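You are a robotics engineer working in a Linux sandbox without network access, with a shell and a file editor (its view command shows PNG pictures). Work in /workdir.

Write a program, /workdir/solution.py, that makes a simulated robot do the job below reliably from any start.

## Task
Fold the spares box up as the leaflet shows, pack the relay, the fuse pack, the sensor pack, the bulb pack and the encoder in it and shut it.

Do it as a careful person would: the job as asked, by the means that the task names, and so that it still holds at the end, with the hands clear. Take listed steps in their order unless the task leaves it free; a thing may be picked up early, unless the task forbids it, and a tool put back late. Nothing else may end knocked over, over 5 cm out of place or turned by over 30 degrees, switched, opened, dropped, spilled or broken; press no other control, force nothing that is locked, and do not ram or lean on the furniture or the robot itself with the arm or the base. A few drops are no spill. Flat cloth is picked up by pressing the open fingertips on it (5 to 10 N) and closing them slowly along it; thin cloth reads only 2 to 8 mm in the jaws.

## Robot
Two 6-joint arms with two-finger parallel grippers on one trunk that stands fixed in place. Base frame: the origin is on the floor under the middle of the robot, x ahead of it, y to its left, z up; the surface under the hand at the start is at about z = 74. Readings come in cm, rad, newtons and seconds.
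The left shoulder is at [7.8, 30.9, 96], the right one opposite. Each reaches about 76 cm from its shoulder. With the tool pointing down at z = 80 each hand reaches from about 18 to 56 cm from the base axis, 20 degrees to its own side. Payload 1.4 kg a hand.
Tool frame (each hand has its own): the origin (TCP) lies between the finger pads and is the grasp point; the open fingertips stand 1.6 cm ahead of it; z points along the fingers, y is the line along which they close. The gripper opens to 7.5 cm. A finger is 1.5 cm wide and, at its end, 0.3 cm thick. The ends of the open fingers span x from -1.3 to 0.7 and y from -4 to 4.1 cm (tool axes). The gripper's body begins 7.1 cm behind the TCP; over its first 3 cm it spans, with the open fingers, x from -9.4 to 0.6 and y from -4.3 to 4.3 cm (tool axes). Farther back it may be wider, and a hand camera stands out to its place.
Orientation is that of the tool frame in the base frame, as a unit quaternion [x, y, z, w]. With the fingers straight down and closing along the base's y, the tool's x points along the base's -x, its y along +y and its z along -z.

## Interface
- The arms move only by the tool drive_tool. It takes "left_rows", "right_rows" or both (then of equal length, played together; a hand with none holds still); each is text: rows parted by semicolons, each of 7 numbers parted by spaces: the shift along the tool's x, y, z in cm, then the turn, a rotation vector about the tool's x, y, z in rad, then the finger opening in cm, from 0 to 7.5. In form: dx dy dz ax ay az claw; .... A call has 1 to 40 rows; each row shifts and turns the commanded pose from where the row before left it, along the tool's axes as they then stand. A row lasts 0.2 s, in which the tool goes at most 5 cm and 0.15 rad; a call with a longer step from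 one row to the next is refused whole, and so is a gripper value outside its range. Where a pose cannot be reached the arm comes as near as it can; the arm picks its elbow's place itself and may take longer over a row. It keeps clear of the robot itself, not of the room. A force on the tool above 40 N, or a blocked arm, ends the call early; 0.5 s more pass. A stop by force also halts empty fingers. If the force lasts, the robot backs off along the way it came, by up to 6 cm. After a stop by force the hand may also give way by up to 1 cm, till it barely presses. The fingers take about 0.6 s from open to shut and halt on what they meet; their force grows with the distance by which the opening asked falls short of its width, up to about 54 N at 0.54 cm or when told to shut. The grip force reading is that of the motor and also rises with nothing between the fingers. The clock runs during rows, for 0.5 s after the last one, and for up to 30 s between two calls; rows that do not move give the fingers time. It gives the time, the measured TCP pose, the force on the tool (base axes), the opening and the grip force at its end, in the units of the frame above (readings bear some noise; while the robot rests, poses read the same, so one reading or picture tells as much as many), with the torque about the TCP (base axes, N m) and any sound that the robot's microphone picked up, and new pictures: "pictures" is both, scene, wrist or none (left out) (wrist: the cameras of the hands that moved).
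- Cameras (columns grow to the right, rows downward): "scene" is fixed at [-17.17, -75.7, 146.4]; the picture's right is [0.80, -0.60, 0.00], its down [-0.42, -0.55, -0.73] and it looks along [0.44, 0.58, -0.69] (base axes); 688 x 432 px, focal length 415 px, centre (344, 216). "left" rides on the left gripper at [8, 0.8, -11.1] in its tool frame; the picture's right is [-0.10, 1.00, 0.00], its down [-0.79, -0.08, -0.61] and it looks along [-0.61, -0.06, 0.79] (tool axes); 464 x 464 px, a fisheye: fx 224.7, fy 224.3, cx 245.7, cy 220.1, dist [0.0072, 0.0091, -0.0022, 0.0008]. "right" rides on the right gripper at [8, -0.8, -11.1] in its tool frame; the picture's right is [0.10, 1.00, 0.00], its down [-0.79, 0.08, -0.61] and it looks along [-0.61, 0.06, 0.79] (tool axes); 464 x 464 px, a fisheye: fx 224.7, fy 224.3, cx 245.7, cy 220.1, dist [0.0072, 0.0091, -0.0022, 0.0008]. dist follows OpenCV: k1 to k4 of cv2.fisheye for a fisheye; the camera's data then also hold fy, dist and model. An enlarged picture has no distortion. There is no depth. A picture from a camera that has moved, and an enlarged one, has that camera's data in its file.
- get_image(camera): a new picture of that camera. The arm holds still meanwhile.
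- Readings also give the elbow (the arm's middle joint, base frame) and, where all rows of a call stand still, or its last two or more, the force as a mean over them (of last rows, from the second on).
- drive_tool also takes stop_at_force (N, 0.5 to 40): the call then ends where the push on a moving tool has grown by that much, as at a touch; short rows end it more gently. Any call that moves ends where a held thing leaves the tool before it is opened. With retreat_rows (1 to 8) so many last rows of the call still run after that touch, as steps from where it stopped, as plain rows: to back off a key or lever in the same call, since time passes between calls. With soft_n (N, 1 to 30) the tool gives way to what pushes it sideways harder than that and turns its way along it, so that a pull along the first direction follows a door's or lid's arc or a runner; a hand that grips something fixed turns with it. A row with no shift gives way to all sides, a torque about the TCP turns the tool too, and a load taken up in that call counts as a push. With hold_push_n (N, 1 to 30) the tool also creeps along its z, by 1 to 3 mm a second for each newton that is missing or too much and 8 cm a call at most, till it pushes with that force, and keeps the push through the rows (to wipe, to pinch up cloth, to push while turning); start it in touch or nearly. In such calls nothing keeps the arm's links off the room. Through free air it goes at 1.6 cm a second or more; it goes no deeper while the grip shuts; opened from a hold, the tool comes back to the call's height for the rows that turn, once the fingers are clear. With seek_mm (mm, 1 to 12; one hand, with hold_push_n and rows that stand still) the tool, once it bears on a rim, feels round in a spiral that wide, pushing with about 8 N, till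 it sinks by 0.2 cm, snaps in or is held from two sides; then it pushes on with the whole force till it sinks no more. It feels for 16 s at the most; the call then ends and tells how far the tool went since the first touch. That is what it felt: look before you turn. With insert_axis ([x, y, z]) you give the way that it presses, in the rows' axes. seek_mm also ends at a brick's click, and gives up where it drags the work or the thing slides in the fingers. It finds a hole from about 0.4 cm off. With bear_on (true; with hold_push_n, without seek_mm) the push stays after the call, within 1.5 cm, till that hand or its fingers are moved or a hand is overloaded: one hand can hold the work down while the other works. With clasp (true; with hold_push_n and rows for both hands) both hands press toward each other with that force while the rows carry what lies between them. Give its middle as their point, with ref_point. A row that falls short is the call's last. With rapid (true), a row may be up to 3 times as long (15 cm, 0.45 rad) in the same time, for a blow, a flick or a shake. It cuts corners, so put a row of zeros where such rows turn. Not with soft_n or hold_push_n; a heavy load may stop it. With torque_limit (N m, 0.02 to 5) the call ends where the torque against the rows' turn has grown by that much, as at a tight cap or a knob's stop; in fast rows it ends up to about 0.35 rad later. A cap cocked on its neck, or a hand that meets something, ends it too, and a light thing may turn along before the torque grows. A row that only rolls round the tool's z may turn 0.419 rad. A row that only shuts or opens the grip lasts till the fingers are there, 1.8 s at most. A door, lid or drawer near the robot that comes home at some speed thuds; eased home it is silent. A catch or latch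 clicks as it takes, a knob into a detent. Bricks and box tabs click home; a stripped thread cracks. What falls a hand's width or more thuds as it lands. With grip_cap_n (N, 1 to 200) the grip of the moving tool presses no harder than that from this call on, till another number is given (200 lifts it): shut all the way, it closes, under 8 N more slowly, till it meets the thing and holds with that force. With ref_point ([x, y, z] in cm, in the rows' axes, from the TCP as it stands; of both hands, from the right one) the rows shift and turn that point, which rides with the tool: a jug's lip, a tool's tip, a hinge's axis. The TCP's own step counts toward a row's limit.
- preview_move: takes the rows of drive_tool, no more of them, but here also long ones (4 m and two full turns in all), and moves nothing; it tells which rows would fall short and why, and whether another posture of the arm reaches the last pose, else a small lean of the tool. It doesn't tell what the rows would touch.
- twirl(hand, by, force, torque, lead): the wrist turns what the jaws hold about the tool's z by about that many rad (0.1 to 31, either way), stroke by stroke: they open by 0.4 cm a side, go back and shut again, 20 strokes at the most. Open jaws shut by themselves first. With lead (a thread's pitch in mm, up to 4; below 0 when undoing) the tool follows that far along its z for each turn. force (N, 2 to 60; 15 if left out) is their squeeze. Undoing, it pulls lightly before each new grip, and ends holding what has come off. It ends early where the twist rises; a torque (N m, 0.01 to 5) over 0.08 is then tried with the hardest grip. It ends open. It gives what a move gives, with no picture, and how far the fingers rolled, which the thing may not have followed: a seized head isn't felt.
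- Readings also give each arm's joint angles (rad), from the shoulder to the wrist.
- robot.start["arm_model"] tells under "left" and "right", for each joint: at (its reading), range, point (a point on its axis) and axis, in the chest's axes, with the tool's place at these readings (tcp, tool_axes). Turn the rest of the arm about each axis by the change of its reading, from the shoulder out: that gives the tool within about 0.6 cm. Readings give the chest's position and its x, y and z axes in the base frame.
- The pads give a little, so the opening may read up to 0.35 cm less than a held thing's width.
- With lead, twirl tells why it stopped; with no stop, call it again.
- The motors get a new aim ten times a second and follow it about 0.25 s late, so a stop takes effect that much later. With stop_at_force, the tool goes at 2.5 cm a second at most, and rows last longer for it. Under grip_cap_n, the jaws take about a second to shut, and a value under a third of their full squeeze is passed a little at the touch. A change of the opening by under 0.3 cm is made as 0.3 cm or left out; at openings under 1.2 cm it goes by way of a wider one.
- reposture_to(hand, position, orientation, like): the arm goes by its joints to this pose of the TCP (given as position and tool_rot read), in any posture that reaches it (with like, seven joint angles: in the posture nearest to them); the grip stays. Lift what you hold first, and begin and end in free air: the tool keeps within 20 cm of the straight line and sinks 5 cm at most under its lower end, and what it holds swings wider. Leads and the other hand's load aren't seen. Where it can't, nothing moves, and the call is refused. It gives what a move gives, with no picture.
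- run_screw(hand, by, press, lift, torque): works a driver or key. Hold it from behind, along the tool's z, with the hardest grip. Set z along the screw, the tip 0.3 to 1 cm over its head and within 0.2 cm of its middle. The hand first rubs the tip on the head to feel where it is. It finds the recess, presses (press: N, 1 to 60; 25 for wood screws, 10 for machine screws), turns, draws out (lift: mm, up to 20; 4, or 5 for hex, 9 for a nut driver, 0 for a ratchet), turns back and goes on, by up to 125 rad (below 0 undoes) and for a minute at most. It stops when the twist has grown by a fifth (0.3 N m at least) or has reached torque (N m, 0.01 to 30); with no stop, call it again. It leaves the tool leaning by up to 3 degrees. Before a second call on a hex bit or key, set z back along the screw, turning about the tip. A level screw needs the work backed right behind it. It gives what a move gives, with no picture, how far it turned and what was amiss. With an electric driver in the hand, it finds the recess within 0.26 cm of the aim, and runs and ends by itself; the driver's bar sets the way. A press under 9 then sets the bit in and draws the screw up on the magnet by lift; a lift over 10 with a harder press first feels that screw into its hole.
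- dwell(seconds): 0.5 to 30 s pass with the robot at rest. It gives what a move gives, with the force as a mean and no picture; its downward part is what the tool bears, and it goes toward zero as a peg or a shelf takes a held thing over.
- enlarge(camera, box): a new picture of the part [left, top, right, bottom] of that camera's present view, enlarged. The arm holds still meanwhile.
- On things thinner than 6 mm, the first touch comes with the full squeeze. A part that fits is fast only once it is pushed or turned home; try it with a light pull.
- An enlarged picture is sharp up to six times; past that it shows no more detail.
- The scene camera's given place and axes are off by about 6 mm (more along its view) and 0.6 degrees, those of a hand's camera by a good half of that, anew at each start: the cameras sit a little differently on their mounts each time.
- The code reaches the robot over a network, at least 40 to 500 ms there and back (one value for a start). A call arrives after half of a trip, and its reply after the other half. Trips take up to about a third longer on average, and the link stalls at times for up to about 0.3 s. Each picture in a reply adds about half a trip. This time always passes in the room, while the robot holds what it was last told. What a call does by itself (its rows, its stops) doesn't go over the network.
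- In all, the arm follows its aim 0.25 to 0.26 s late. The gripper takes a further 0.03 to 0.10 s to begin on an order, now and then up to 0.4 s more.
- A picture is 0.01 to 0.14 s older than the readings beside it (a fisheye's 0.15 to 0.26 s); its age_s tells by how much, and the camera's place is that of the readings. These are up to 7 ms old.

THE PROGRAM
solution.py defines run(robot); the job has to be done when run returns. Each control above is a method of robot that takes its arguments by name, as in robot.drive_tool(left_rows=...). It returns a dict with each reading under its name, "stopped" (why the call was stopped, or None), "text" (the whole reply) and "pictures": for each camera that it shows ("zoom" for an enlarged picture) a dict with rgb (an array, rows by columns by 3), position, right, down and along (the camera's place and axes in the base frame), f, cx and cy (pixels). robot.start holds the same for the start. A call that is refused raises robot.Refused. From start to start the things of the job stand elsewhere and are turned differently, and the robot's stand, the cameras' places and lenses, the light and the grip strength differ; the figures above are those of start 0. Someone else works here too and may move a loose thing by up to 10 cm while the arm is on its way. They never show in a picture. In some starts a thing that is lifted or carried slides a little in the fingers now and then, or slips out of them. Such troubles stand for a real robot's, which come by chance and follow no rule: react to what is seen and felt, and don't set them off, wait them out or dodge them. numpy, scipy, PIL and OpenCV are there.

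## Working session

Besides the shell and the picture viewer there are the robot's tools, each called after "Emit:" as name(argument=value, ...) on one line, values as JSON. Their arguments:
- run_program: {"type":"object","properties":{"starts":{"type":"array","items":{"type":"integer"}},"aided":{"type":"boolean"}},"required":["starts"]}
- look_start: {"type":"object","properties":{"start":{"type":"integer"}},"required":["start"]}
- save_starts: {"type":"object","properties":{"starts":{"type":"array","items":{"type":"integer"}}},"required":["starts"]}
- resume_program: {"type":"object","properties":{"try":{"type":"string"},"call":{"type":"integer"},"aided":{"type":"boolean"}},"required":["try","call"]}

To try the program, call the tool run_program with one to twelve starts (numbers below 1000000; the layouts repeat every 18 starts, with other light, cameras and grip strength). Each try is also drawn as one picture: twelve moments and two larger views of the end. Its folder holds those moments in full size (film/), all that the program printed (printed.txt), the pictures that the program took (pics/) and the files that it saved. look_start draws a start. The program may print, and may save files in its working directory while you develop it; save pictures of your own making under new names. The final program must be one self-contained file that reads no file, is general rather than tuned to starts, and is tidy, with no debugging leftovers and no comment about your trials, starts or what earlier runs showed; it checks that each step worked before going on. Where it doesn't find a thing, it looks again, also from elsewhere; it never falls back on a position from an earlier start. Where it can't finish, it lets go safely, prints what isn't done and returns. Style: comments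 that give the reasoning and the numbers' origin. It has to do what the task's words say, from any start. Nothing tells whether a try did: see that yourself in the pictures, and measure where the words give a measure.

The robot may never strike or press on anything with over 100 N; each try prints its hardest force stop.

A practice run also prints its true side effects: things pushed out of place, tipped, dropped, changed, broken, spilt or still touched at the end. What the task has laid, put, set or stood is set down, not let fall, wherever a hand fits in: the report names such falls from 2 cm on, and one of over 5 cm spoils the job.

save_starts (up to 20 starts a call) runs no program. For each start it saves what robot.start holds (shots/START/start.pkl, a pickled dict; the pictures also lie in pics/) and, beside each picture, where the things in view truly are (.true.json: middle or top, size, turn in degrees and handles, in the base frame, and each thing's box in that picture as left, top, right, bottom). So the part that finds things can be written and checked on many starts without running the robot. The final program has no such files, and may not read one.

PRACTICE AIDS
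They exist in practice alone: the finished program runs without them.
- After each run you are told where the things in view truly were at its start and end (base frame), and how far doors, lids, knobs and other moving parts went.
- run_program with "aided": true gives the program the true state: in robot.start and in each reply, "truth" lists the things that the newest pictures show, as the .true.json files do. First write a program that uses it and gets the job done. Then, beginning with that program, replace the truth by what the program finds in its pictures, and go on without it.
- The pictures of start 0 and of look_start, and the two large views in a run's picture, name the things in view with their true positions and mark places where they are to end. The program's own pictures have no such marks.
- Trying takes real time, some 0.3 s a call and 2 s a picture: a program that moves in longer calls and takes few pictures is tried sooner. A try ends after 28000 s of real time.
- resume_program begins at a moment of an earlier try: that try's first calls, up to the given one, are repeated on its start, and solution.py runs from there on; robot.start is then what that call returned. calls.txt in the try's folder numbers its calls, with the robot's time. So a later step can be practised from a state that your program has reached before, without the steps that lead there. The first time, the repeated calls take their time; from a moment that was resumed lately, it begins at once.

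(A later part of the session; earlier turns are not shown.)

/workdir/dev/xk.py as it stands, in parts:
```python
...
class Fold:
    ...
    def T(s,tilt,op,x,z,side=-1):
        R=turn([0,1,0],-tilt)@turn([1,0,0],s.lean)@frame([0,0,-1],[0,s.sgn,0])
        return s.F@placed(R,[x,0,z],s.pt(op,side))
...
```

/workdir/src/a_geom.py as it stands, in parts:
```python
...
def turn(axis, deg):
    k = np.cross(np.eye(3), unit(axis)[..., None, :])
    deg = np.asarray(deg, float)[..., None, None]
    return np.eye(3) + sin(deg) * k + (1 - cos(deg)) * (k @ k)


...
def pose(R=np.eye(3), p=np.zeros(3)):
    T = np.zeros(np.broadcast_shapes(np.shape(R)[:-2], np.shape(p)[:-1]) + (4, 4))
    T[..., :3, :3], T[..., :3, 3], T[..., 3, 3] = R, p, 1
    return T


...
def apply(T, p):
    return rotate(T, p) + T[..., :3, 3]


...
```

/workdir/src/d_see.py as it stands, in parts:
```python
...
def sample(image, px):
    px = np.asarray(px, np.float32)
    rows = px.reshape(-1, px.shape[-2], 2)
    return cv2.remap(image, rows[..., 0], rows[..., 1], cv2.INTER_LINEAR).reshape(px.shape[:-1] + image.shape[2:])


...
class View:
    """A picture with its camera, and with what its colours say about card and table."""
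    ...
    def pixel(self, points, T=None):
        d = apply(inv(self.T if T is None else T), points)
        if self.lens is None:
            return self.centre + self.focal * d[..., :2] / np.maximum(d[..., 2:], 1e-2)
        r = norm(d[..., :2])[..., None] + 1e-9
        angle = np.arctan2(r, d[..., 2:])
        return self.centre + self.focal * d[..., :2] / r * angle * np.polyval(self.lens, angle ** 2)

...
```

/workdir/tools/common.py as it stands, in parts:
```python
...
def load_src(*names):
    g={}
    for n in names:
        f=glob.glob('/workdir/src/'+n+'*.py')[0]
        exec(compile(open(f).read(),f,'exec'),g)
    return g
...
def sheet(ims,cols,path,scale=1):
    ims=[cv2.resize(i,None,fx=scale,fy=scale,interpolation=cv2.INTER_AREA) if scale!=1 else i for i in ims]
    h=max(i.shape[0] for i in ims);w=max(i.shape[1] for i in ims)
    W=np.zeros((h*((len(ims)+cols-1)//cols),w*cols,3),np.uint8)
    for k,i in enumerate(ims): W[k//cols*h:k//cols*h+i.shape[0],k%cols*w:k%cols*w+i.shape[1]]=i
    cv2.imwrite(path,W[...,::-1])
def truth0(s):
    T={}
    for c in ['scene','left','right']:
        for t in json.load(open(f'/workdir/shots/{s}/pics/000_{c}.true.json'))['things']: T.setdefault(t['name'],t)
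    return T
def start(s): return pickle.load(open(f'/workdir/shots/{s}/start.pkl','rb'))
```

```bash
cd /workdir && cat src/c_box.py src/d_see.py tools/common.py tools/t1.py
```

```text
# ---------------------------------------------------------------------------------------------------- the box
# The blank, measured on pictures of it, in the box's own frame: x toward its right side, y toward the lid, z up from
# the middle of the card. Each panel: parent, a point on its crease, the crease's axis, and its outline when flat.
CARD = 0.3


def _mirrored(half):
    return half + [(-x, y) for x, y in half[::-1]]


PANELS = {
    "base": (None, (0, 0), X, _mirrored([(9.65, -8.16), (9.65, 8.16)])),
    "front": ("base", (0, -8.16), -X, _mirrored([(9.8, -12.95), (9.8, -8.16)])),
    "top": ("front", (0, -12.95), -X, _mirrored([(9.4, -13.63), (9.4, -12.95)])),
    "inner": ("top", (0, -13.63), -X, _mirrored([(9.1, -18.3), (9.4, -13.63)])),
    "back": ("base", (0, 8.16), X, _mirrored([(9.65, 8.16), (9.65, 13.0)])),
    "lid": ("back", (0, 13.0), X, _mirrored([(9.25, 13.0), (9.25, 28.32)])),
    "flap": ("lid", (0, 28.32), X, _mirrored([(8.7, 28.32), (7.55, 32.3)])),
}
for _n, _s in (("right", 1), ("left", -1)):
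    for _name, _parent, _point, _axis, _outline in (
            ("side", "base", (9.65, 0), -_s * Y, [(9.65, -7.82), (14.48, -7.82), (14.48, 7.82), (9.65, 7.82)]),
            ("front ear", _n + " side", (0, -7.82), -X,
             [(10, -13.75), (13.3, -13.75), (14.27, -11.75), (14.27, -7.82), (10, -7.82)]),
            ("back ear", _n + " side", (0, 7.82), X, [(10, 7.82), (14.27, 7.82), (14.27, 11.4), (13.3, 13.35), (10, 13.35)]),
            ("wing", "lid", (9.17, 0), -_s * Y,
             [(9.17, 13.65), (10, 13.85), (11.2, 14.8), (12.4, 16.4), (13.2, 18), (13.2, 26.15), (9.17, 27.7)]),
            ("tab", "inner", (0, -18.3), -X, [(3.8, -18.6), (6.85, -18.6), (7.05, -18.3), (3.6, -18.3)])):
        PANELS[_n + " " + _name] = (_parent, (_s * _point[0], _point[1]), _axis, [(_s * x, y) for x, y in _outline][::_s])
NAMES = list(PANELS)
PARENT = [NAMES.index(p[0] or "base") for p in PANELS.values()]
PIVOT = np.array([(*p[1], 0) for p in PANELS.values()], float)
AXIS = np.array([p[2] for p in PANELS.values()])
OUTLINE = [np.array(p[3], np.float32) for p in PANELS.values()]
CARRIES = np.eye(len(NAMES), dtype=bool)            # [a, b]: panel b swings with the crease of panel a
for _k in range(len(NAMES) - 1, 0, -1):
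    CARRIES[PARENT[_k]] |= CARRIES[_k]


def _inside(k, points):
    """How deep flat points lie inside the (convex) outline of panel k."""
    a = OUTLINE[k]
    along = unit(np.roll(a, -1, 0) - a)
    inward = np.c_[-along[:, 1], along[:, 0]]
    return (points[..., :2] @ inward.T - (a * inward).sum(1)).min(-1)


def _samples():
    """Points 0.6 cm apart round each panel (panel, place, outward normal, is it a cut edge), and some on its face."""
    rim, face = [], []
    for k, corners in enumerate(OUTLINE):
        for a, b in zip(corners, np.roll(corners, -1, 0)):
            count, normal = max(1, int(norm(b - a) / .6)), unit([b[1] - a[1], a[0] - b[0]])
            for p in a + (np.arange(count)[:, None] + .5) / count * (b - a):
                joined = any(_inside(j, p + .05 * normal) > 0 for j in range(len(NAMES)) if k == PARENT[j] or j == PARENT[k])
                rim.append((k, *p, 0, *normal, 0, not joined))
        grid = np.stack(np.meshgrid(np.arange(-14.4, 15, 1.6), np.arange(-18, 33, 1.6)), -1).reshape(-1, 2)
        face += [(k, *p, 0) for p in np.vstack([grid[_inside(k, grid) > 0], corners])]
    rim, face = np.array(rim), np.array(face)
    return rim[:, 0].astype(int), rim[:, 1:4], rim[:, 4:7], rim[:, 7] > 0, face[:, 0].astype(int), face[:, 1:]


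RIM_PANEL, RIM, RIM_NORMAL, RIM_CUT, FACE_PANEL, FACE = _samples()


class Box:
    """Where the box's base lies, and the angle of each crease (0 flat, 90 as in the finished box)."""

    def __init__(self, base, angles=None):
        self.base, self.angles = base, np.zeros(len(NAMES)) if angles is None else np.array(angles, float)

    def __getitem__(self, name):
        return self.angles[NAMES.index(name)]

    def bent(self, angles):
        return Box(self.base, [angles.get(n, a) for n, a in zip(NAMES, self.angles)])

    def moved(self, dx, dy, deg):
        return Box(pose(p=(dx, dy, 0)) @ about(self.base[:3, 3], Z, deg) @ self.base, self.angles)

    def panels(self):
        """For each panel, the pose that takes its flat outline to where it is now."""
        T = about(PIVOT, AXIS, self.angles)
        T[0] = self.base
        for k in range(1, len(NAMES)):
            T[k] = T[PARENT[k]] @ T[k]
        return T

    def point(self, name, flat):
        return apply(self.panels()[NAMES.index(name)], flat)

    def cloud(self, without=()):
        keep = ~np.isin(FACE_PANEL, [NAMES.index(n) for n in without])
        return apply(self.panels()[FACE_PANEL[keep]], FACE[keep])

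    def hit(self, eye, rays, margin=0.0):
        """[panel, ray]: the distance at which the ray from `eye` meets the panel; infinite if it misses."""
        far = np.full((len(NAMES), len(rays)), np.inf)
        for k, T in enumerate(self.panels()):
            o, d = apply(inv(T), eye), rays @ T[:3, :3]
            t = -o[2] / np.where(abs(d[:, 2]) < 1e-6, 1e-6, d[:, 2])
            met = (t > 0) & (_inside(k, o + t[:, None] * d) > -margin)
            far[k, met] = t[met]
        return far


# ---------------------------------------------------------------------------------------------------- pictures
def camera_pose(picture):
    u, _, v = np.linalg.svd(np.column_stack([picture["right"], picture["down"], picture["along"]]))
    return pose(u @ v, picture["position"])


def sample(image, px):
    px = np.asarray(px, np.float32)
    rows = px.reshape(-1, px.shape[-2], 2)
    return cv2.remap(image, rows[..., 0], rows[..., 1], cv2.INTER_LINEAR).reshape(px.shape[:-1] + image.shape[2:])


def warmth(rgb):
    """About +0.10 on card, -0.14 on the blue table and 0 on grey; the 60 keeps grain in the dark from counting."""
    return (rgb[..., 0] - rgb[..., 2]) / (rgb.sum(-1) + 60)


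class View:
    """A picture with its camera, and with what its colours say about card and table."""

    def __init__(self, picture, T=None):
        self.T = camera_pose(picture) if T is None else T
        self.focal = np.array([picture["f"], picture.get("fy", picture["f"])])
        self.centre = np.array([picture["cx"], picture["cy"]]) - .5
        self.lens = [*picture["dist"][::-1], 1] if picture.get("model") == "fisheye" else None
        rgb = cv2.GaussianBlur(np.asarray(picture["rgb"], np.float32), (0, 0), .7)
        table = warmth(rgb) < -.1
        if table.sum() > 1000:                       # the table's blue serves as the white balance
            rgb *= np.float32([78, 104, 133]) / np.median(rgb[table], 0)
        self.rgb, self.warm, self.light = rgb, warmth(rgb), rgb.mean(-1)
        card = np.clip((self.warm - .03) / .03, 0, 1) * (self.warm < .22) * (self.light < 225)
        self.blue = np.clip((-self.warm - .05) / .04, 0, 1)
        # Dark grey may be a finger or an arm in front of the card, so it says nothing; light grey is floor or leaflet.
        self.evidence = card - np.maximum(self.blue, .5 * (self.warm < .02) * (self.light > 115))
        # A cut edge shows its flutes as a dark line on the card.
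        closed = cv2.morphologyEx(self.light, cv2.MORPH_CLOSE, np.ones((9, 9), np.uint8))
        amid = cv2.blur(card.astype(np.float32), (11, 11)) > .7
        self.line = cv2.GaussianBlur(np.clip(1 - self.light / (closed + 1), 0, .5) * amid, (0, 0), 1.3)

    def pixel(self, points, T=None):
        d = apply(inv(self.T if T is None else T), points)
        if self.lens is None:
            return self.centre + self.focal * d[..., :2] / np.maximum(d[..., 2:], 1e-2)
        r = norm(d[..., :2])[..., None] + 1e-9
        angle = np.arctan2(r, d[..., 2:])
        return self.centre + self.focal * d[..., :2] / r * angle * np.polyval(self.lens, angle ** 2)

    def ray(self, px):
        m = (np.asarray(px, float) - self.centre) / self.focal
        depth = np.ones_like(m[..., :1])
        if self.lens is not None:
            angle = r = norm(m)[..., None] + 1e-9
            for _ in range(5):
                angle = r / np.polyval(self.lens, angle ** 2)
            m, depth = m / r * np.sin(angle), np.cos(angle)
        return rotate(self.T, unit(np.concatenate([m, depth], -1)))

    def edges(self, box):
        """The box's edges as they should show: those against the background, and cut edges against its own card."""
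        T = box.panels()[RIM_PANEL]
        p, out, up = apply(T, RIM), rotate(T, RIM_NORMAL), T[:, :3, 2]
        eye = self.T[:3, 3]
        facing = (unit(eye - p) * out).sum(1)
        px = self.pixel(p)
        along = self.pixel(p + .05 * np.cross(up, out)) - px
        n = unit(np.c_[along[:, 1], -along[:, 0]] + 1e-9)
        n *= np.sign(((self.pixel(p + .05 * out) - px) * n).sum(1) + 1e-9)[:, None]
        # Of the card's two faces, the one that reaches farther out in the picture makes the outline.
        face = np.sign(((self.pixel(p + .05 * up) - px) * n).sum(1)) * CARD / 2
        outer = self.pixel(p + face[:, None] * up)
        far = box.hit(eye, unit(p - eye))
        far[RIM_PANEL, np.arange(len(p))] = np.inf
        shown = (far.min(0) > norm(p - eye) - .5) & (sample(self.light, px) > 8)
        clear = np.all([np.isinf(box.hit(eye, self.ray(outer + k * n), .1)).all(0) for k in (3.5, 7)], 0)
        line = shown & ~clear & RIM_CUT & (facing > .25) & (apply(inv(box.base), p)[:, 2] > 1)
        index = np.flatnonzero(shown & clear | line)
        flat = RIM[index] + (face * ~line)[index, None] * Z
        return index, flat, n[index], line[index], norm(along)[index] * .6 / .05

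    def agreement(self, box, lines=False):
        """Card-coloured pixels inside the box's outline less the table-coloured ones, and dark lines at its cut edges."""
        px = self.pixel(apply(box.panels()[RIM_PANEL], RIM))
        mask = np.zeros(self.light.shape, np.uint8)
        for k in range(len(NAMES)):
            cv2.fillPoly(mask, [np.clip(px[RIM_PANEL == k] * 8, -4e4, 4e4).astype(np.int32)], 1, shift=3)
        score = self.evidence[mask > 0].sum()
        if lines:
            index, _, _, line, length = self.edges(box)
            # A cut edge darkens the line picture by about 0.2, bare card by 0.02; it weighs as a band 5 pixels wide.
            score += 25 * ((sample(self.line, px[index]) - .06) * length)[line].sum() if len(index) else 0
        return score

    def match(self, box, reach):
        """For each expected edge point, the pixel of the likeliest real edge within `reach` pixels across it."""
        index, flat, n, line, _ = self.edges(box)
        if len(index) < 10:
            return index[:0], flat[:0], n[:0], n[:0], 0
        px = self.pixel(apply(box.panels()[RIM_PANEL[index]], flat))
        steps = np.arange(-reach - 3, reach + 3.01, .5)
        path = px[:, None] + steps[:, None] * n[:, None]
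        warm, evidence, dark = sample(self.warm, path), sample(self.evidence, path), sample(self.line, path)
        border = (warm[:, 4:-8] - warm[:, 8:-4]) * (evidence[:, :-12] > .3) * (evidence[:, 12:] < -.3)
        strength = np.where(line[:, None], dark[:, 6:-6] - .04, border) * np.exp(-.3 * (steps[6:-6] / reach) ** 2)
        best = strength.argmax(1)
        rows, mid = np.arange(len(best)), np.clip(best, 1, strength.shape[1] - 2)
        before, peak, after = (strength[rows, mid + k] for k in (-1, 0, 1))
        offset = steps[6:-6][best] + .5 * np.clip(.5 * (before - after) / np.minimum(before - 2 * peak + after, -1e-6), -.5, .5)
        found = (peak > .04) & (best == mid)
        # An outline point counts as refuted where the picture shows only card, or only table, on both sides of it.
        inner, outer = evidence[:, len(steps) // 2 - 6], evidence[:, len(steps) // 2 + 6]
        refuted = ~line & ~found & ((inner < -.5) | (outer > .5))
        return index[found], flat[found], n[found], (px + offset[:, None] * n)[found], refuted.sum()


def search(view, box, slack, ranges):
    """Coarse fit: shift the box by up to about `slack` cm and swing the named creases through their ranges."""
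    for step in (slack / 2, slack / 4, slack / 8):
        for _ in range(12 if step > .1 else 0):
            tries = [box] + [box.moved(*(s * step * e * [1, 1, 3])) for e in np.eye(3) for s in (1, -1)]
            best = max(tries, key=view.agreement)
            if best is box:
                break
            box = best
        for name, (low, high) in ranges.items():
            box = max([box] + [box.bent({name: a}) for a in np.arange(low, high + 1, 3)], key=lambda b: view.agreement(b, True))
        ranges = {name: (max(low, box[name] - 12), min(high, box[name] + 12)) for name, (low, high) in ranges.items()}
    return box


def refine(view, box, lift, spread, reaches=(10, 6, 4, 3)):
    """Fine fit to the edges. `lift` (cm) and `spread` (degrees, for each crease) say how far the box may seem to be
    off the table and its creases off their known angles. Returns the box, the edge points that agree with it and
    the number that don't."""
    known = box.angles
    weight = 1 / np.r_[5, 5, lift, lift * 2, lift * 2, 15, spread[1:]] ** 2
    for reach in reaches:
        index, flat, n, seen, refuted = view.match(box, reach)
        if len(index) < 15:
            return box, None, refuted
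        for _ in range(3):
            T = box.panels()
            p = apply(T[RIM_PANEL[index]], flat)
            miss = ((view.pixel(p) - seen) * n).sum(1)
            slope = np.stack([((view.pixel(p + .01 * e) - seen) * n).sum(1) - miss for e in np.eye(3)], 1) / .01
            axes = np.vstack([np.eye(3), rotate(T, AXIS)[1:]])
            pivots = np.vstack([np.tile(T[0, :3, 3], (3, 1)), apply(T, PIVOT)[1:]])
            swings = (np.cross(axes, p[:, None] - pivots) * slope[:, None]).sum(-1) * np.radians(1)
            J = np.c_[slope, swings * np.vstack([np.ones((3, len(p))), CARRIES[1:, RIM_PANEL[index]]]).T]
            # Neighbouring points share their errors, so each counts as good to 2 pixels only.
            w = .25 / (1 + (3 * miss / reach) ** 2) ** 2
            off = np.r_[0, 0, T[0, 2, 3] - TABLE - CARD / 2, np.degrees([-T[0, 1, 2], T[0, 0, 2]]), 0, (box.angles - known)[1:]]
            x = -np.linalg.solve(J.T @ (J * w[:, None]) + np.diag(weight), J.T @ (w * miss) + weight * off)
            box = Box(pose(spin(np.radians(x[3:6])) @ T[0, :3, :3], T[0, :3, 3] + x[:3]), box.angles + np.r_[0, x[6:]])
    good = abs(miss) < 1.5
    return box, (index[good], flat[good], n[good], seen[good]), refuted + (~good).sum()


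# The table is mapped in cells of 0.5 cm, over all that the arms can reach.
CELL, CORNER = 0.5, np.array([-10.0, -90.0])
GRID = np.stack([*np.meshgrid(*(c + CELL * np.arange(n) for c, n in zip(CORNER, (220, 320))), indexing="ij"),
                 np.full((220, 320), TABLE)], -1)


def lookup(field, points):
    cell = np.clip(np.round((points[..., :2] - CORNER) / CELL).astype(int), 0, np.array(field.shape) - 1)
    return field[cell[..., 0], cell[..., 1]]


def find_blank(views):
    """The flat blank: where its shape covers the most card and the least table, tried every cm and 4 degrees."""
    seen = sum(sample(v.evidence, v.pixel(GRID[::2, ::2])) for v in views).astype(np.float32)
    best = -np.inf
    for yaw in range(0, 360, 4):
        shape = np.zeros((73, 73), np.float32)
        for corners in OUTLINE:
            cv2.fillPoly(shape, [((corners @ turn(Z, yaw)[:2, :2].T + 36)[:, ::-1] * 8).astype(np.int32)], 1, shift=3)
        # Card just outside the outline speaks against a place, too.
        score = cv2.filter2D(seen, -1, 2 * shape - cv2.dilate(shape, np.ones((5, 5))), borderType=cv2.BORDER_CONSTANT)
        cell = np.unravel_index(score.argmax(), score.shape)
        if score[cell] > best:
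            best, box = score[cell], Box(pose(turn(Z, yaw), GRID[::2, ::2][cell] + CARD / 2 * Z))
    return box, best

import sys,json,glob,pickle,time,numpy as np,cv2
np.set_printoptions(precision=2,suppress=True,linewidth=200)
def load_src(*names):
    g={}
    for n in names:
        f=glob.glob('/workdir/src/'+n+'*.py')[0]
        exec(compile(open(f).read(),f,'exec'),g)
    return g
def pic(path):
    d=json.load(open(path[:-4]+'.json'));d['rgb']=cv2.imread(path)[...,::-1].copy();return d
def sheet(ims,cols,path,scale=1):
    ims=[cv2.resize(i,None,fx=scale,fy=scale,interpolation=cv2.INTER_AREA) if scale!=1 else i for i in ims]
    h=max(i.shape[0] for i in ims);w=max(i.shape[1] for i in ims)
    W=np.zeros((h*((len(ims)+cols-1)//cols),w*cols,3),np.uint8)
    for k,i in enumerate(ims): W[k//cols*h:k//cols*h+i.shape[0],k%cols*w:k%cols*w+i.shape[1]]=i
    cv2.imwrite(path,W[...,::-1])
def truth0(s):
    T={}
    for c in ['scene','left','right']:
        for t in json.load(open(f'/workdir/shots/{s}/pics/000_{c}.true.json'))['things']: T.setdefault(t['name'],t)
    return T
def start(s): return pickle.load(open(f'/workdir/shots/{s}/start.pkl','rb'))
from common import *
globals().update(load_src('a','b','c','d'))
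for s in range(18):
    st=start(s);T=truth0(s)['spares box'];t0=time.time()
    V=[View(p) for p in st['pictures'].values()]
    b,sc=find_blank(V);t1=time.time()
    b2=search(V[0],b,3,{});b2,h,bad=refine(V[0],b2,1,np.full(len(NAMES),.01))
    print(s,b.base[:2,3]-T['centre'][:2],'%.0f %.0f'%(wrapped(heading(b.base)-T['yaw']),sc),b2.base[:3,3]-T['centre'],'%.1f'%wrapped(heading(b2.base)-T['yaw']),h and len(h[0]),bad,'%.2f %.2f'%(t1-t0,time.time()-t1))
a=Arm(st,'left');a.cal=np.random.randn(24)*a.SPREAD
q=a.joints(st['left_joint angles'])+np.random.randn(5,6)*.2
print(np.degrees(abs(a.solve(a.true_pose(q))-q).max()),a.room(q),a.balls(q,np.ones(5))[0].shape,len(RIM),len(FACE),np.degrees(a.low),np.degrees(a.high))
```

```bash
cd /workdir && wc -l dev/*.py && cat dev/xk.py dev/xh.py dev/e6.py
```

```text
  117 dev/base.py
   22 dev/e1.py
   27 dev/e2.py
   30 dev/e3.py
   25 dev/e4.py
   44 dev/e5.py
   12 dev/e6.py
   37 dev/e7.py
   50 dev/flat.py
   71 dev/model.py
   60 dev/robo.py
   48 dev/xh.py
   98 dev/xk.py
  641 total

KJ=np.array([80,80,80,10,10,10.])
def loaded(A,h,T,force,point,torque=(0,0,0)):
    """commanded pose (reading frame) that makes the tool at T push with force (world) at tool point"""
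    k=A.kin[h];q,m=k.ik(T)
    if m<0: print('unreach',h,np.degrees(q),m)
    J=k.jac(q,point);J[:3]/=100
    return k.fk(q+J.T@np.r_[force,torque]/KJ)
def dq(A,h):
    k=A.kin[h];return np.degrees(k.ik(A.cmd[h])[0]-A.q(h))
def crease(name,at):
    """local frame in box frame: X outward, Z up, origin mid card"""
    _,p,a,_=PANELS[name];a=np.array([*a,0.]);o=np.cross(UP,a)
    P=np.array([*p,0.])+np.abs(a)*at
    return pose(np.column_stack([o,np.cross(UP,o),UP]),P)
class Fold:
    def __init__(s,A,h,name,at,L,sgn,lean=0):
        s.A,s.h,s.name,s.L,s.sgn=A,h,name,L,sgn; s.F=crease(name,at); s.lean=lean
    def pt(s,op,side): return np.array([0,side*s.sgn*op/2,1.6])
    def T(s,tilt,op,x,z,side=-1):
        R=turn([0,1,0],-tilt)@turn([1,0,0],s.lean)@frame([0,0,-1],[0,s.sgn,0])
        return s.F@placed(R,[x,0,z],s.pt(op,side))
    def ld(s,T,N,op,side=-1):
        return loaded(s.A,s.h,s.A.w(s.h,T),-N*UP,s.pt(op,side))
    def say(s,r,tag):
        A=s.A;A.cur=None;A.tr(r,tag)
        M=inv(A.B@s.F)@A.E[s.h]@A.at(s.h);op=r[s.h+'_opening']
        print('     in',apply(M,s.pt(op,-1)),'out',apply(M,s.pt(op,1)),'tilt %.1f op %.2f'%(np.degrees(np.arctan2(M[0,2],-M[2,2])),op),'dq',dq(A,s.h).round(1),'F',r[s.h+'_force'])
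    def lift(s,th0,tops,N=20,cap=13,gap=.6,op0=7.5):
        A,h,L=s.A,s.h,s.L;A.B0=A.B.copy()
        ex=L*np.cos(np.radians(th0));d=op0-ex-gap
        A.mv(h,s.T(-2,op0,-d,3+L*np.sin(np.radians(th0))),claw=op0,grip_cap_n=200)
        A.servo(h,s.T(-2,op0,-d,1),1)
        off=A.cmd[h][:3,3]-A.w(h,s.T(-2,op0,-d,1))[:3,3]
        C=s.ld(s.T(-2.3,op0,-d,-.4),N,op0,-.3)
        s.say(A.go(h,C,step=.7),'down')
        op=op0-gap-.3
        A.play({h:[(s.ld(s.T(-2.3,o,-d,-.4),N,o,-.6),o) for o in np.linspace(op0,op,4)[1:]]})
        p=L*np.sin(np.radians(th0))-.15;A.claw[h]=0;th=th0
        for top in tops:
            rows=[]
            for t in np.linspace(th,top,int((top-th)/3)+2)[1:]:
                E=np.array([L*np.cos(np.radians(t))+d,L*np.sin(np.radians(t))-.15]);n=np.linalg.norm(E)
                tau=np.degrees(np.arctan2(E[1],E[0])-np.arcsin(p/n));o=np.sqrt(n*n-p*p)
                rows.append((s.ld(s.T(tau,o,-d,-.4),N,o),0))
            th=top
            s.say(A.play({h:rows},grip_cap_n=cap,pictures='wrist'),'lift%d'%top)
        o=A.last[h+'_opening']
        A.play({h:[(s.ld(s.T(tau,k,-d,-.4),N,k),k) for k in np.linspace(o,7.5,4)[1:]]},grip_cap_n=200)
        r=A.mv(h,[s.T(tau,7.5,-d,1.5),s.T(0,7.5,-d+.5,7)])
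        A.tr(A.robot.get_image(camera=h),'  released')
        return A.ang[s.name]
    def bend(s,top):
        A,h=s.A,s.h;A.B0=A.B.copy();th0=A.ang[s.name]
        x0=s.L*np.cos(np.radians(th0))/2
        A.mv(h,s.T(0,0,x0,7),claw=7.5,grip_cap_n=200)
        A.servo(h,s.T(0,0,x0,1),1)
        s.say(A.play({h:[(A.w(h,s.T(0,0,x0*t,1.0)),7.5*t) for t in np.linspace(1,0,8)]+[(A.w(h,s.T(0,0,0,1.0)),0)]*2},pictures='wrist'),'gripped')
        at=lambda a,r=1.0,op=0:s.T(a-90,op,r*np.cos(np.radians(a)),r*np.sin(np.radians(a)))
        s.say(A.play({h:[(s.ld(at(a),5,0),0) for a in np.arange(90,top+1,5)]},pictures='wrist'),'bent%d'%top)
        A.play({h:[(A.w(h,at(top,1.0,o)),o) for o in np.linspace(0,6,6)]})
        A.mv(h,[at(top,6,6),s.T(0,0,0,9)])
        A.tr(A.robot.get_image(camera=h),'  released')
    def grab(s,top,lean=35,ret=True):
        """take the flap by its faces with the hand leaning outward, bend to top"""
        A,h=s.A,s.h;A.B0=A.B.copy();th0=A.ang[s.name]
        a0=max(90-lean,min(th0,125))
        at=lambda a,r=1.5,op=0,sh=0:s.T(a-90,op,r*np.cos(np.radians(a))+sh*np.sin(np.radians(a)),r*np.sin(np.radians(a))-sh*np.cos(np.radians(a)),1)
        sh=s.L*np.sin(np.radians(a0-th0))+.9
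        r0=max(1.2,(0.5+sh*np.cos(np.radians(a0)))/np.sin(np.radians(a0)))
        op=min(7.5,sh+1.5)
        A.mv(h,at(a0,7,op,sh),claw=op,grip_cap_n=200)
        A.servo(h,at(a0,r0,op,sh),1)
        s.say(A.play({h:[(A.w(h,at(a0,r0,op*t,sh*t)),op*t) for t in np.linspace(1,0,8)]+[(A.w(h,at(a0,r0)),0)]*2},pictures='wrist'),'gripped r0 %.1f'%r0)
        s.say(A.play({h:[(s.ld(at(a,r0),4,0),0) for a in np.linspace(a0,top,int((top-a0)/5)+2)]},pictures='wrist'),'bent%d'%top)
        A.play({h:[(A.w(h,at(top,r0,o,o)),o) for o in np.linspace(0,6,6)]})
        A.mv(h,[at(top,6,6,6),s.T(0,0,0,9)])
        A.tr(A.robot.get_image(camera=h),'  released')
    def sweep(s,top,r=2.5,hold=0,N=25,dmax=5.6,gap=.6):
        A,h=s.A,s.h;A.B0=A.B.copy();th0=A.ang[s.name]
        d=min(dmax,7.5-max(0,s.L*np.cos(np.radians(th0)))-gap)
        A.mv(h,s.T(-2,7.5,-d,6.5),claw=7.5,grip_cap_n=200)
        A.servo(h,s.T(-2,7.5,-d,1),1)
        s.say(A.go(h,s.ld(s.T(-1,7.5,-d,-.4),N,7.5),step=.7),'down d=%.1f'%d)
        key=[(0,o) for o in np.arange(7.5,d+.9,-.5)]
        for a in np.linspace(80,top,int((top-80)/8)+2):
            rr=np.interp(a,[80,130],[1.0,r]);a=np.radians(a)
            E=np.array([rr*np.cos(a)+.3*np.sin(a)+d,rr*np.sin(a)-.3*np.cos(a)-.15])
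            key.append((np.degrees(np.arctan2(E[1],E[0])),np.linalg.norm(E)))
        rows=[(s.ld(s.T(t,o,-d,-.4),N,o),o) for t,o in key]
        fine=lambda rows:A.line(h,rows,step=1,spin=.06)
        n=len(rows)-4
        s.say(A.play({h:fine(rows[:n])},grip_cap_n=15,pictures='wrist'),'mid')
        s.say(A.play({h:fine(rows[n:])},pictures='wrist'),'sweep%d %s'%(top,np.round(key[-1],1)))
        if hold: A.robot.dwell(seconds=hold)
        A.play({h:fine(rows[::-1])},grip_cap_n=200)
        A.mv(h,s.T(0,7.5,-d,8))
        A.tr(A.robot.get_image(camera=h),'  released')

import pickle
np.set_printoptions(precision=2,suppress=True,linewidth=200)
SHORT={'front wall':'front','wall top':'top','inner wall':'inner','left front ear':'fearL','right front ear':'fearR','left back ear':'bearL','right back ear':'bearR','left side':'sideL','right side':'sideR','back wall':'back','lid':'lid','lid flap':'flap','left lid wing':'wingL','right lid wing':'wingR'}
class X(Arms):
    def __init__(s,robot):
        super().__init__(robot); s.E={h:np.eye(4) for h in HANDS}; s.ang={}; s.B=None; s.cur=None; s.pt=TIP
        s.tr(robot.start,'start')
    def tr(s,r,tag=''):
        seen={}
        for t in r.get('truth',[]):
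            if t['name']=='spares box':
                s.B=pose(turn(UP,t['yaw']),[*t['centre'][:2],74.15]); seen['b']=(*t['centre'][:2],int(t['yaw']))+((t['centre'][2],t['tilt']) if t['tilt'] or t['centre'][2]>74.25 else ())
            elif t['name'][11:] in SHORT:
                n=SHORT[t['name'][11:]]; s.ang[n]=t['now']
                if abs(t['now'])>0.5: seen[n]=t['now']
        f=' '.join('%s tip%s F%s op%.2f'%(h[0],apply(inv(s.B)@s.E[h]@s.at(h),s.pt),np.array(r[h+'_force']).round(0),r[h+'_opening']) for h in HANDS if h+'_force' in r and h==s.cur)
        snd=[l for l in r['text'].split('\n') if 'sound' in l or 'heard' in l]
        print('%.0f'%r.get('time_s',0),tag,seen,f,*snd)
    def w(s,h,T): return inv(s.E[h])@s.B0@T
    def cal(s,h):
        r=s.play({h:[(s.cmd[h],s.claw[h])]*2},pictures='wrist')
        cam=Cam(r['pictures'][h]);T,n,m,_=fit_flat(cam,s.B0)
        s.E[h]=T@inv(cam.T); print('cal',h,n,m)
    def mv(s,h,goals,tag=None,pic='wrist',**kw):
        goals=goals if isinstance(goals,list) else [goals]; s.cur=h
        G=[(s.w(h,g[0]),g[1]) if isinstance(g,tuple) else s.w(h,g) for g in goals]
        for g in G:
            q,m=s.kin[h].ik(g[0] if isinstance(g,tuple) else g)
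            if m<0: print('unreachable',h,q,m)
        r=s.go(h,G,pictures=pic if tag else 'none',**kw)
        if tag: s.tr(r,tag)
        return r
    def zoom(s,P,half=16):
        c=Cam(s.robot.start['pictures']['scene']) if 'scene' in s.robot.start['pictures'] else s.sc
        p=apply(s.B0,P);x,y=c.pixel(p);w=half*c.f[0]/np.linalg.norm(p-c.T[:3,3])
        return s.robot.enlarge(camera='scene',box=[int(x-w),int(y-w*.62),int(x+w),int(y+w*.62)])
    def servo(s,h,T,n=2,claw=None):
        G=s.w(h,T); s.cur=h
        s.go(h,G,claw=claw)
        for i in range(n):
            M=s.at(h); C=s.cmd[h]
            s.go(h,pose(G[:3,:3]@M[:3,:3].T@C[:3,:3],C[:3,3]+G[:3,3]-M[:3,3]))
    def rel(s,h,d,tag=None,pic='none',**kw):
        s.cur=h; C=s.cmd[h].copy(); C[:3,3]+=s.E[h][:3,:3].T@s.B0[:3,:3]@np.array(d,float)
        r=s.go(h,C,pictures=pic,**kw)
        if tag: s.tr(r,tag)
        return r

def run(robot):
    A=X(robot);h='right';A.tr(robot.get_image(camera=h));A.B0=A.B.copy()
    f=Fold(A,h,'sideR',2,4.83,1)
    A.mv(h,f.T(-6,7.5,-2,7),claw=7.5);A.cal(h)
    f.sweep(115,r=1.6)
    f.sweep(140,r=2.2)
    f.sweep(170,r=2.2)
    f.sweep(180,r=2.5)
    f.sweep(180,r=2.5,hold=25)
    A.tr(robot.dwell(seconds=25));A.tr(robot.get_image(camera='right'),'later')
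    pickle.dump(LOG,open('log.pkl','wb'))
```

```bash
cd /workdir && cat dev/base.py dev/robo.py | head -200; ls runs; ls start0/pics; cat runs/016_start6/printed.txt | head -50
```

```text
import numpy as np
import cv2
from scipy.spatial.transform import Rotation

UP = np.array([0.0, 0.0, 1.0])
HANDS = ("left", "right")
TIP = np.array([0.0, 0.0, 1.6])


def unit(v):
    v = np.asarray(v, float)
    return v / np.linalg.norm(v)


def rotvec(v):
    return cv2.Rodrigues(np.asarray(v, float))[0]


def logrot(R):
    return Rotation.from_matrix(R).as_rotvec()


def turn(axis, deg):
    return rotvec(unit(axis) * np.radians(deg))


def pose(R=np.eye(3), p=(0, 0, 0)):
    T = np.eye(4)
    T[:3, :3], T[:3, 3] = R, p
    return T


def inv(T):
    return pose(T[:3, :3].T, -T[:3, :3].T @ T[:3, 3])


def apply(T, P):
    return np.asarray(P, float) @ T[:3, :3].T + T[:3, 3]


def about(point, axis, deg):
    R = turn(axis, deg)
    return pose(R, np.asarray(point, float) - R @ point)


def blend(A, B, t):
    return pose(A[:3, :3] @ rotvec(t * logrot(A[:3, :3].T @ B[:3, :3])), A[:3, 3] + t * (B[:3, 3] - A[:3, 3]))


def frame(z, x):
    z = unit(z)
    x = unit(np.asarray(x, float) - z * np.dot(x, z))
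    return np.column_stack([x, np.cross(z, x), z])


def placed(R, at, point=TIP):
    return pose(R, np.asarray(at, float) - R @ np.asarray(point, float))


class Kin:
    L1, L2, L3, OUT, BEND = 26.4, 25.22, 7.4, 2.0, 0.2403
    TCP = np.array([4.4, 0.0, 16.63])

    def __init__(self, start, hand):
        m = start["arm_model"][hand]
        s = -1.0 if hand == "left" else 1.0
        self.sign = np.array([s, 1, 1, 1, -s, s])
        self.zero = np.array([0, 0, 0, 0, np.pi / 2, 0])
        self.base = np.array([*m["point"][0][:2], m["point"][1][2] + start["chest position"][2]])
        ends = np.array([self.own(np.array(m["range"])[:, i]) for i in (0, 1)])
        self.lo, self.hi = ends.min(0), ends.max(0)

    def own(self, reading):
        return (np.delete(np.asarray(reading, float), 2) - self.zero) * self.sign

    def chain(self, q):
        r = np.array([np.cos(q[0]), np.sin(q[0]), 0.0])
        n = np.array([-r[1], r[0], 0.0])
        way = lambda a: np.sin(a) * r + np.cos(a) * UP
        shoulder = self.base + self.OUT * r
        elbow = shoulder + self.L1 * way(q[1])
        wrist = elbow + self.L2 * way(q[1] + q[2] - self.BEND)
        a = q[1] + q[2] + q[3]
        d, e = way(a), way(a + np.pi / 2)
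        cross = wrist + self.L3 * d
        z = np.cos(q[4]) * d + np.sin(q[4]) * n
        y0 = np.cos(q[4]) * n - np.sin(q[4]) * d
        c, s = np.cos(q[5]), np.sin(q[5])
        R = np.column_stack([c * e + s * y0, c * y0 - s * e, z])
        return pose(R, cross + R @ self.TCP), np.array([self.base, shoulder, elbow, wrist, cross, cross]), np.array([UP, n, n, n, -e, z])

    def fk(self, q):
        return self.chain(q)[0]

    def jac(self, q, point=(0, 0, 0)):
        T, P, A = self.chain(q)
        return np.vstack([np.cross(A, apply(T, point) - P).T, A.T])

    def ik(self, T):
        """Joint angles, and how far (rad) they stay inside their ranges; below 0: out of reach."""
        R = T[:3, :3]
        w = T[:3, 3] - R @ self.TCP - self.base
        yaw = np.arctan2(w[1], w[0])
        r = np.array([np.cos(yaw), np.sin(yaw), 0.0])
        n = np.array([-r[1], r[0], 0.0])
        z = R[:, 2]
        side = np.arcsin(np.clip(z @ n, -1, 1))
        a = np.arctan2(z @ r, z[2]) % (2 * np.pi)
        d, e = np.sin(a) * r + np.cos(a) * UP, np.cos(a) * r - np.sin(a) * UP
        roll = np.arctan2(R[:, 0] @ (np.cos(side) * n - np.sin(side) * d), R[:, 0] @ e)
        k = w - self.L3 * d - self.OUT * r
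        x, h = k @ r, k[2]
        c = (x * x + h * h - self.L1 ** 2 - self.L2 ** 2) / (2 * self.L1 * self.L2)
        bend = np.arccos(np.clip(c, -1, 1))
        q1 = np.arctan2(x, h) - np.arctan2(self.L2 * np.sin(bend), self.L1 + self.L2 * np.cos(bend))
        q = np.array([yaw, q1, bend + self.BEND, a - q1 - bend - self.BEND, side, roll])
        return q, min((q - self.lo).min(), (self.hi - q).min(), bend - 0.25 if c < 1 else -0.25 - (c - 1))

LOG = []


class Arms:
    def __init__(self, robot):
        self.robot = robot
        self.last = robot.start
        import pickle
        st = robot.start if 'arm_model' in robot.start else pickle.load(open('/workdir/shots/6/start.pkl','rb'))
        self.kin = {h: Kin(st, h) for h in HANDS}
        self.cmd = {h: self.at(h) for h in HANDS}
        if robot.start['time_s']>0:
            print(list(robot.start))
            for h in HANDS: robot.reposture_to(hand=h,position=robot.start[h+'_position'],orientation=robot.start[h+'_tool_rot'])
        self.claw = {h: float(np.clip(robot.start[h + "_opening"], 0, 7.5)) for h in HANDS}

    def at(self, h):
        r = self.last
        return pose(Rotation.from_quat(r[h + "_tool_rot"]).as_matrix(), r[h + "_position"])

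    def q(self, h):
        return self.kin[h].own(self.last[h + "_joint angles"])

    def play(self, paths, pictures="none", **opt):
        """paths: hand -> list of (pose, claw), one per row"""
        n = max(len(p) for p in paths.values())
        for i in range(0, n, 40):
            args = {}
            for h, path in paths.items():
                rows = []
                for j in range(i, min(n, i + 40)):
                    T, claw = path[min(j, len(path) - 1)]
                    D = inv(self.cmd[h]) @ T
                    rows.append(" ".join("%.5f" % v for v in (*D[:3, 3], *logrot(D[:3, :3]), claw)))
                    self.cmd[h], self.claw[h] = T, claw
                args[h + "_rows"] = ";".join(rows)
            if pictures != "none" and i + 40 >= n:
                args["pictures"] = pictures
            r = self.robot.drive_tool(**args, **opt)
            self.last = {**self.last, **r}
            LOG.append(({h: self.cmd[h].copy() for h in HANDS}, {k: v for k, v in r.items() if k not in ("pictures", "text")}))
            if r["stopped"]:
                print("STOPPED", r["stopped"])
                for h in paths:
                    self.cmd[h] = self.at(h)
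                break
        return r

    def line(self, h, goals, claw=None, step=3.0, spin=0.12):
        out, A, c0 = [], self.cmd[h], self.claw[h]
        for g in goals:
            B, c1 = g if isinstance(g, tuple) else (g, c0 if claw is None else claw)
            n = int(max(1, np.ceil(np.linalg.norm(B[:3, 3] - A[:3, 3]) / step), np.ceil(np.linalg.norm(logrot(A[:3, :3].T @ B[:3, :3])) / spin)))
            out += [(blend(A, B, (i + 1) / n), c0 + (c1 - c0) * (i + 1) / n) for i in range(n)]
            A, c0 = B, c1
        return out

    def go(self, h, goals, claw=None, step=3.0, spin=0.12, **opt):
        return self.play({h: self.line(h, goals if isinstance(goals, list) else [goals], claw, step, spin)}, **opt)
002_start9
003_start6
004_start17
004_start6
005_start6
006_start6
007_start6
008_start6
009_start6
010_start6
011_start6
012_start6
013_start6
014_start6
015_start6
016_start6
000_left.json
000_left.png
000_right.json
000_right.png
000_scene.json
000_scene.png
0 start {'b': (41.3, -9.2, -175)} 
175
```

View /workdir/start0/pics/000_scene.png

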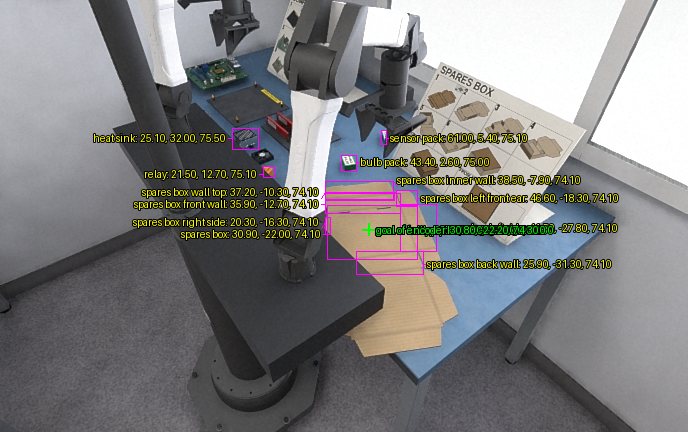

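```bash
cd /workdir && ls pics runs/002_start9/pics runs/003_start6/pics runs/004_start17/pics runs/004_start6/pics | head -150; cat shots/6/pics/000_scene.true.json | head -c 5000
```

```text
pics:
a.png
leaf.png

runs/002_start9/pics:
000_left.json
000_left.png
000_right.json
000_right.png
000_scene.json
000_scene.png
001_zoom.json
001_zoom.png
002_zoom.json
002_zoom.png
003_zoom.json
003_zoom.png
004_zoom.json
004_zoom.png
005_zoom.json
005_zoom.png
006_zoom.json
006_zoom.png
007_zoom.json
007_zoom.png

runs/003_start6/pics:
000_left.json
000_left.png
000_right.json
000_right.png
000_scene.json
000_scene.png
058_zoom.json
058_zoom.png
059_right.json
059_right.png
061_zoom.json
061_zoom.png
063_zoom.json
063_zoom.png
064_right.json
064_right.png
065_zoom.json
065_zoom.png
068_zoom.json
068_zoom.png
070_zoom.json
070_zoom.png

runs/004_start17/pics:
000_left.json
000_left.png
000_right.json
000_right.png
000_scene.json
000_scene.png
002_right.json
002_right.png
005_right.json
005_right.png
007_right.json
007_right.png
010_right.json
010_right.png
013_right.json
013_right.png
015_right.json
015_right.png
018_right.json
018_right.png
021_right.json
021_right.png
023_right.json
023_right.png
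026_right.json
026_right.png
029_right.json
029_right.png
032_right.json
032_right.png
035_right.json
035_right.png
037_right.json
037_right.png
042_left.json
042_left.png
044_left.json
044_left.png
047_left.json
047_left.png
050_left.json
050_left.png
052_left.json
052_left.png
055_left.json
055_left.png
058_left.json
058_left.png
060_left.json
060_left.png
063_left.json
063_left.png
066_left.json
066_left.png
068_left.json
068_left.png
071_left.json
071_left.png
073_left.json
073_left.png
076_left.json
076_left.png

runs/004_start6/pics:
000_left.json
000_left.png
000_right.json
000_right.png
000_scene.json
000_scene.png
002_right.json
002_right.png
005_right.json
005_right.png
007_right.json
007_right.png
010_right.json
010_right.png
012_right.json
012_right.png
015_right.json
015_right.png
018_right.json
018_right.png
020_right.json
020_right.png
023_right.json
023_right.png
025_right.json
025_right.png
028_right.json
028_right.png
030_right.json
030_right.png
033_right.json
033_right.png
035_right.json
035_right.png
040_left.json
{"time_s": 0.0, "things": [{"name": "spares box", "centre": [41.3, -9.2, 74.1], "size": [19.3, 16.3, 0.3], "yaw": -175.0, "tilt": 0, "foot_top_z": [74.0, 74.3], "box": [299, 196, 405, 263]}, {"name": "relay", "centre": [25.2, 11.3, 75.1], "size": [3.6, 2.8, 2.2], "yaw": -124.0, "tilt": 0, "foot_top_z": [74.0, 76.1], "box": [253, 177, 270, 194]}, {"name": "spares box inside", "top": [41.4, -9.4, 74.3], "size": [16.6, 12.6], "yaw": -175.0}, {"name": "fuse pack", "centre": [32.4, 21.8, 74.9], "size": [5.5, 3.0, 1.8], "yaw": -107.0, "tilt": 0, "foot_top_z": [74.0, 75.8], "box": [273, 147, 286, 165]}, {"name": "sensor pack", "centre": [41.8, 17.6, 75.1], "size": [6.6, 3.0, 2.2], "yaw": -118.0, "tilt": 0, "foot_top_z": [74.0, 76.2]}, {"name": "bulb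 pack", "centre": [64.5, 19.7, 75.0], "size": [4.8, 3.4, 2.0], "yaw": 35.0, "tilt": 0, "foot_top_z": [74.0, 76.0], "box": [386, 130, 406, 147]}, {"name": "encoder", "centre": [33.7, 14.4, 75.2], "size": [3.8, 3.8, 2.4], "yaw": -2.0, "tilt": 0, "foot_top_z": [74.0, 76.4], "box": [284, 163, 299, 179]}, {"name": "spares box right side", "centre": [29.3, -10.2, 74.1], "moves": "turns", "axis": [-0.09, 1.0, 0.0], "pivot": [31.7, -10.0, 74.1], "now": 0.0, "shut_open": [90.0, 0.0], "box": [280, 218, 325, 269]}, {"name": "processor fan", "centre": [30.1, 31.0, 74.7], "size": [5.0, 5.0, 1.5], "yaw": -90.0, "tilt": 0, "foot_top_z": [74.0, 75.5], "box": [252, 131, 274, 148]}, {"name": "processor", "centre": [41.1, 28.2, 76.0], "size": [3.8, 3.8, 0.4], "yaw": -90.0, "tilt": 0, "foot_top_z": [75.8, 76.2]}, {"name": "spares box right back ear", "centre": [30.2, -20.7, 74.1], "handles": [[30.8, -22.7, 74.1]], "moves": "turns", "axis": [-1.0, -0.09, 0.0], "pivot": [29.9, -18.0, 74.1], "now": 0.0, "shut_open": [90.0, 0.0], "box": [305, 263, 334, 286]}, {"name": "spares box right front ear", "centre": [28.4, 0.5, 74.1], "handles": [[28.6, 2.8, 74.1]], "moves": "turns", "axis": [1.0, 0.09, 0.0], "pivot": [28.6, -2.4, 74.1], "now": -0.0, "shut_open": [90.0, 0.0], "box": [275, 203, 298, 223]}, {"name": "spares box back wall", "centre": [42.2, -19.7, 74.1], "moves": "turns", "axis": [-1.0, -0.09, 0.0], "pivot": [42.0, -17.3, 74.1], "now": -0.0, "shut_open": [90.0, 0.0], "box": [325, 239, 415, 279]}, {"name": "red memory module", "centre": [40.4, 39.2, 76.4], "size": [13.3, 0.6, 3.2], "yaw": -90.0, "tilt": 0, "foot_top_z": [74.8, 78.0], "box": [285, 96, 298, 124]}, {"name": "coin cell", "centre": [47.1, 28.2, 76.0], "size": [2.0, 2.0, 0.3], "yaw": -90.0, "tilt": 0, "foot_top_z": [75.8, 76.1]},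 {"name": "spares box front wall", "centre": [40.4, 1.3, 74.1], "moves": "turns", "axis": [1.0, 0.09, 0.0], "pivot": [40.6, -1.1, 74.1], "now": -0.0, "shut_open": [90.0, 0.0], "box": [291, 184, 373, 217]}]}
```

View /workdir/pics/leaf.png

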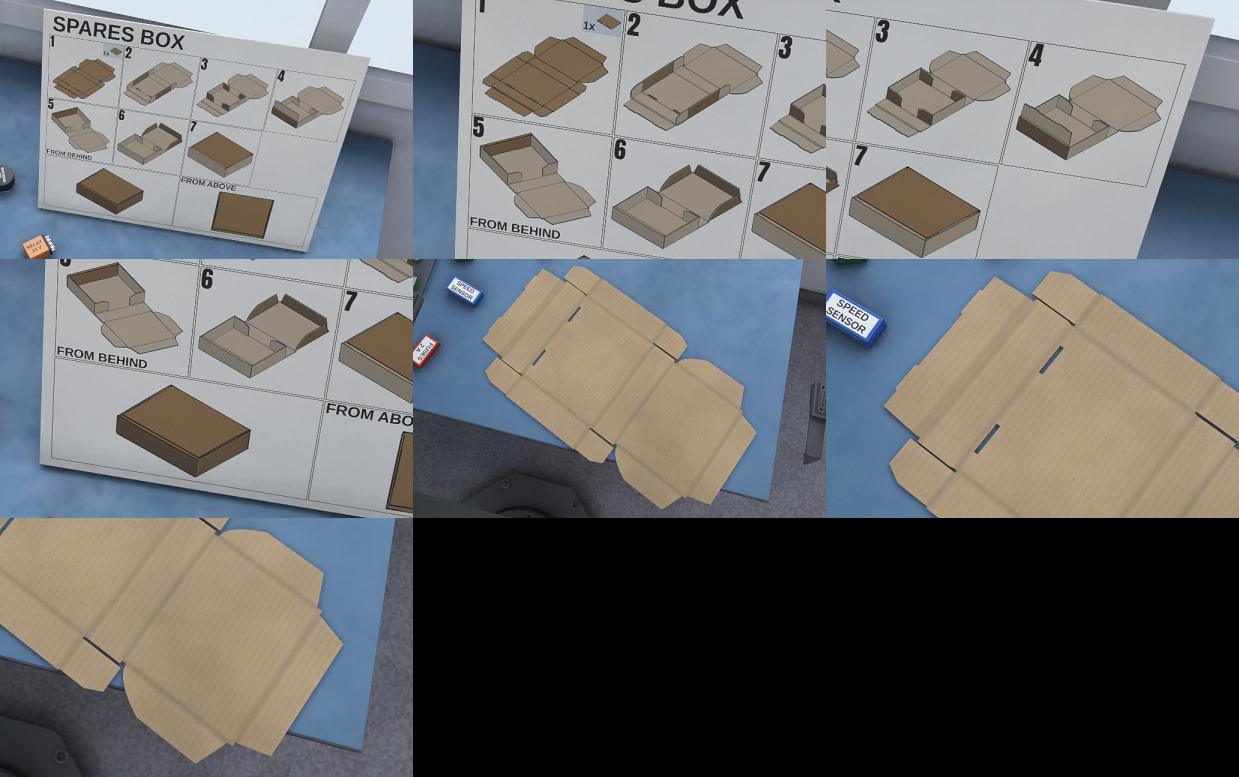

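```bash
cd /workdir && cat > tools/plan_view.py <<'E'
from common import *
globals().update(load_src('a','b','c','d'))
ims=[]
for s in range(18):
    st=start(s);T=truth0(s)
    S=4;im=np.full((100*S,140*S,3),255,np.uint8)
    P=lambda p:(int((70-p[1])*S),int((95-p[0])*S))
    # top view from scene
    v=View(st['pictures']['scene'])
    gx,gy=np.meshgrid(95-np.arange(100*S)/S,70-np.arange(140*S)/S,indexing='ij')
    G=np.stack([gx,gy,gx*0+74],-1)
    im=sample(np.asarray(st['pictures']['scene']['rgb']),v.pixel(G)).copy()
    b=Box(pose(turn(Z,T['spares box']['yaw']),T['spares box']['centre']))
    for k,o in enumerate(OUTLINE):
        cv2.polylines(im,[np.array([P(p) for p in apply(b.base,np.c_[o,o[:,0]*0])])],True,(255,255,0),1)
    for n,t in T.items():
        if 'spares' in n or 'centre' not in t or 'size' not in t: continue
        c=np.array([[1,1,0],[1,-1,0],[-1,-1,0],[-1,1,0]])*np.array(t['size'])/2
        cv2.polylines(im,[np.array([P(p) for p in apply(pose(turn(Z,t['yaw']),t['centre']),c)])],True,(255,0,0) if n in('relay','fuse pack','sensor pack','bulb pack','encoder') else (0,0,0),1)
    for y in(30,-30):
        cv2.circle(im,P((6,y)),3,(0,255,0),-1);cv2.circle(im,P((6,y)),48*S,(0,255,0),1)
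    cv2.putText(im,str(s),(5,20),0,.7,(255,0,0),2)
    ims.append(im)
sheet(ims[:9],3,'/workdir/pics/a.png');sheet(ims[9:],3,'/workdir/pics/b.png')
E
cd tools && python3 plan_view.py
```

```text
(no output)
```

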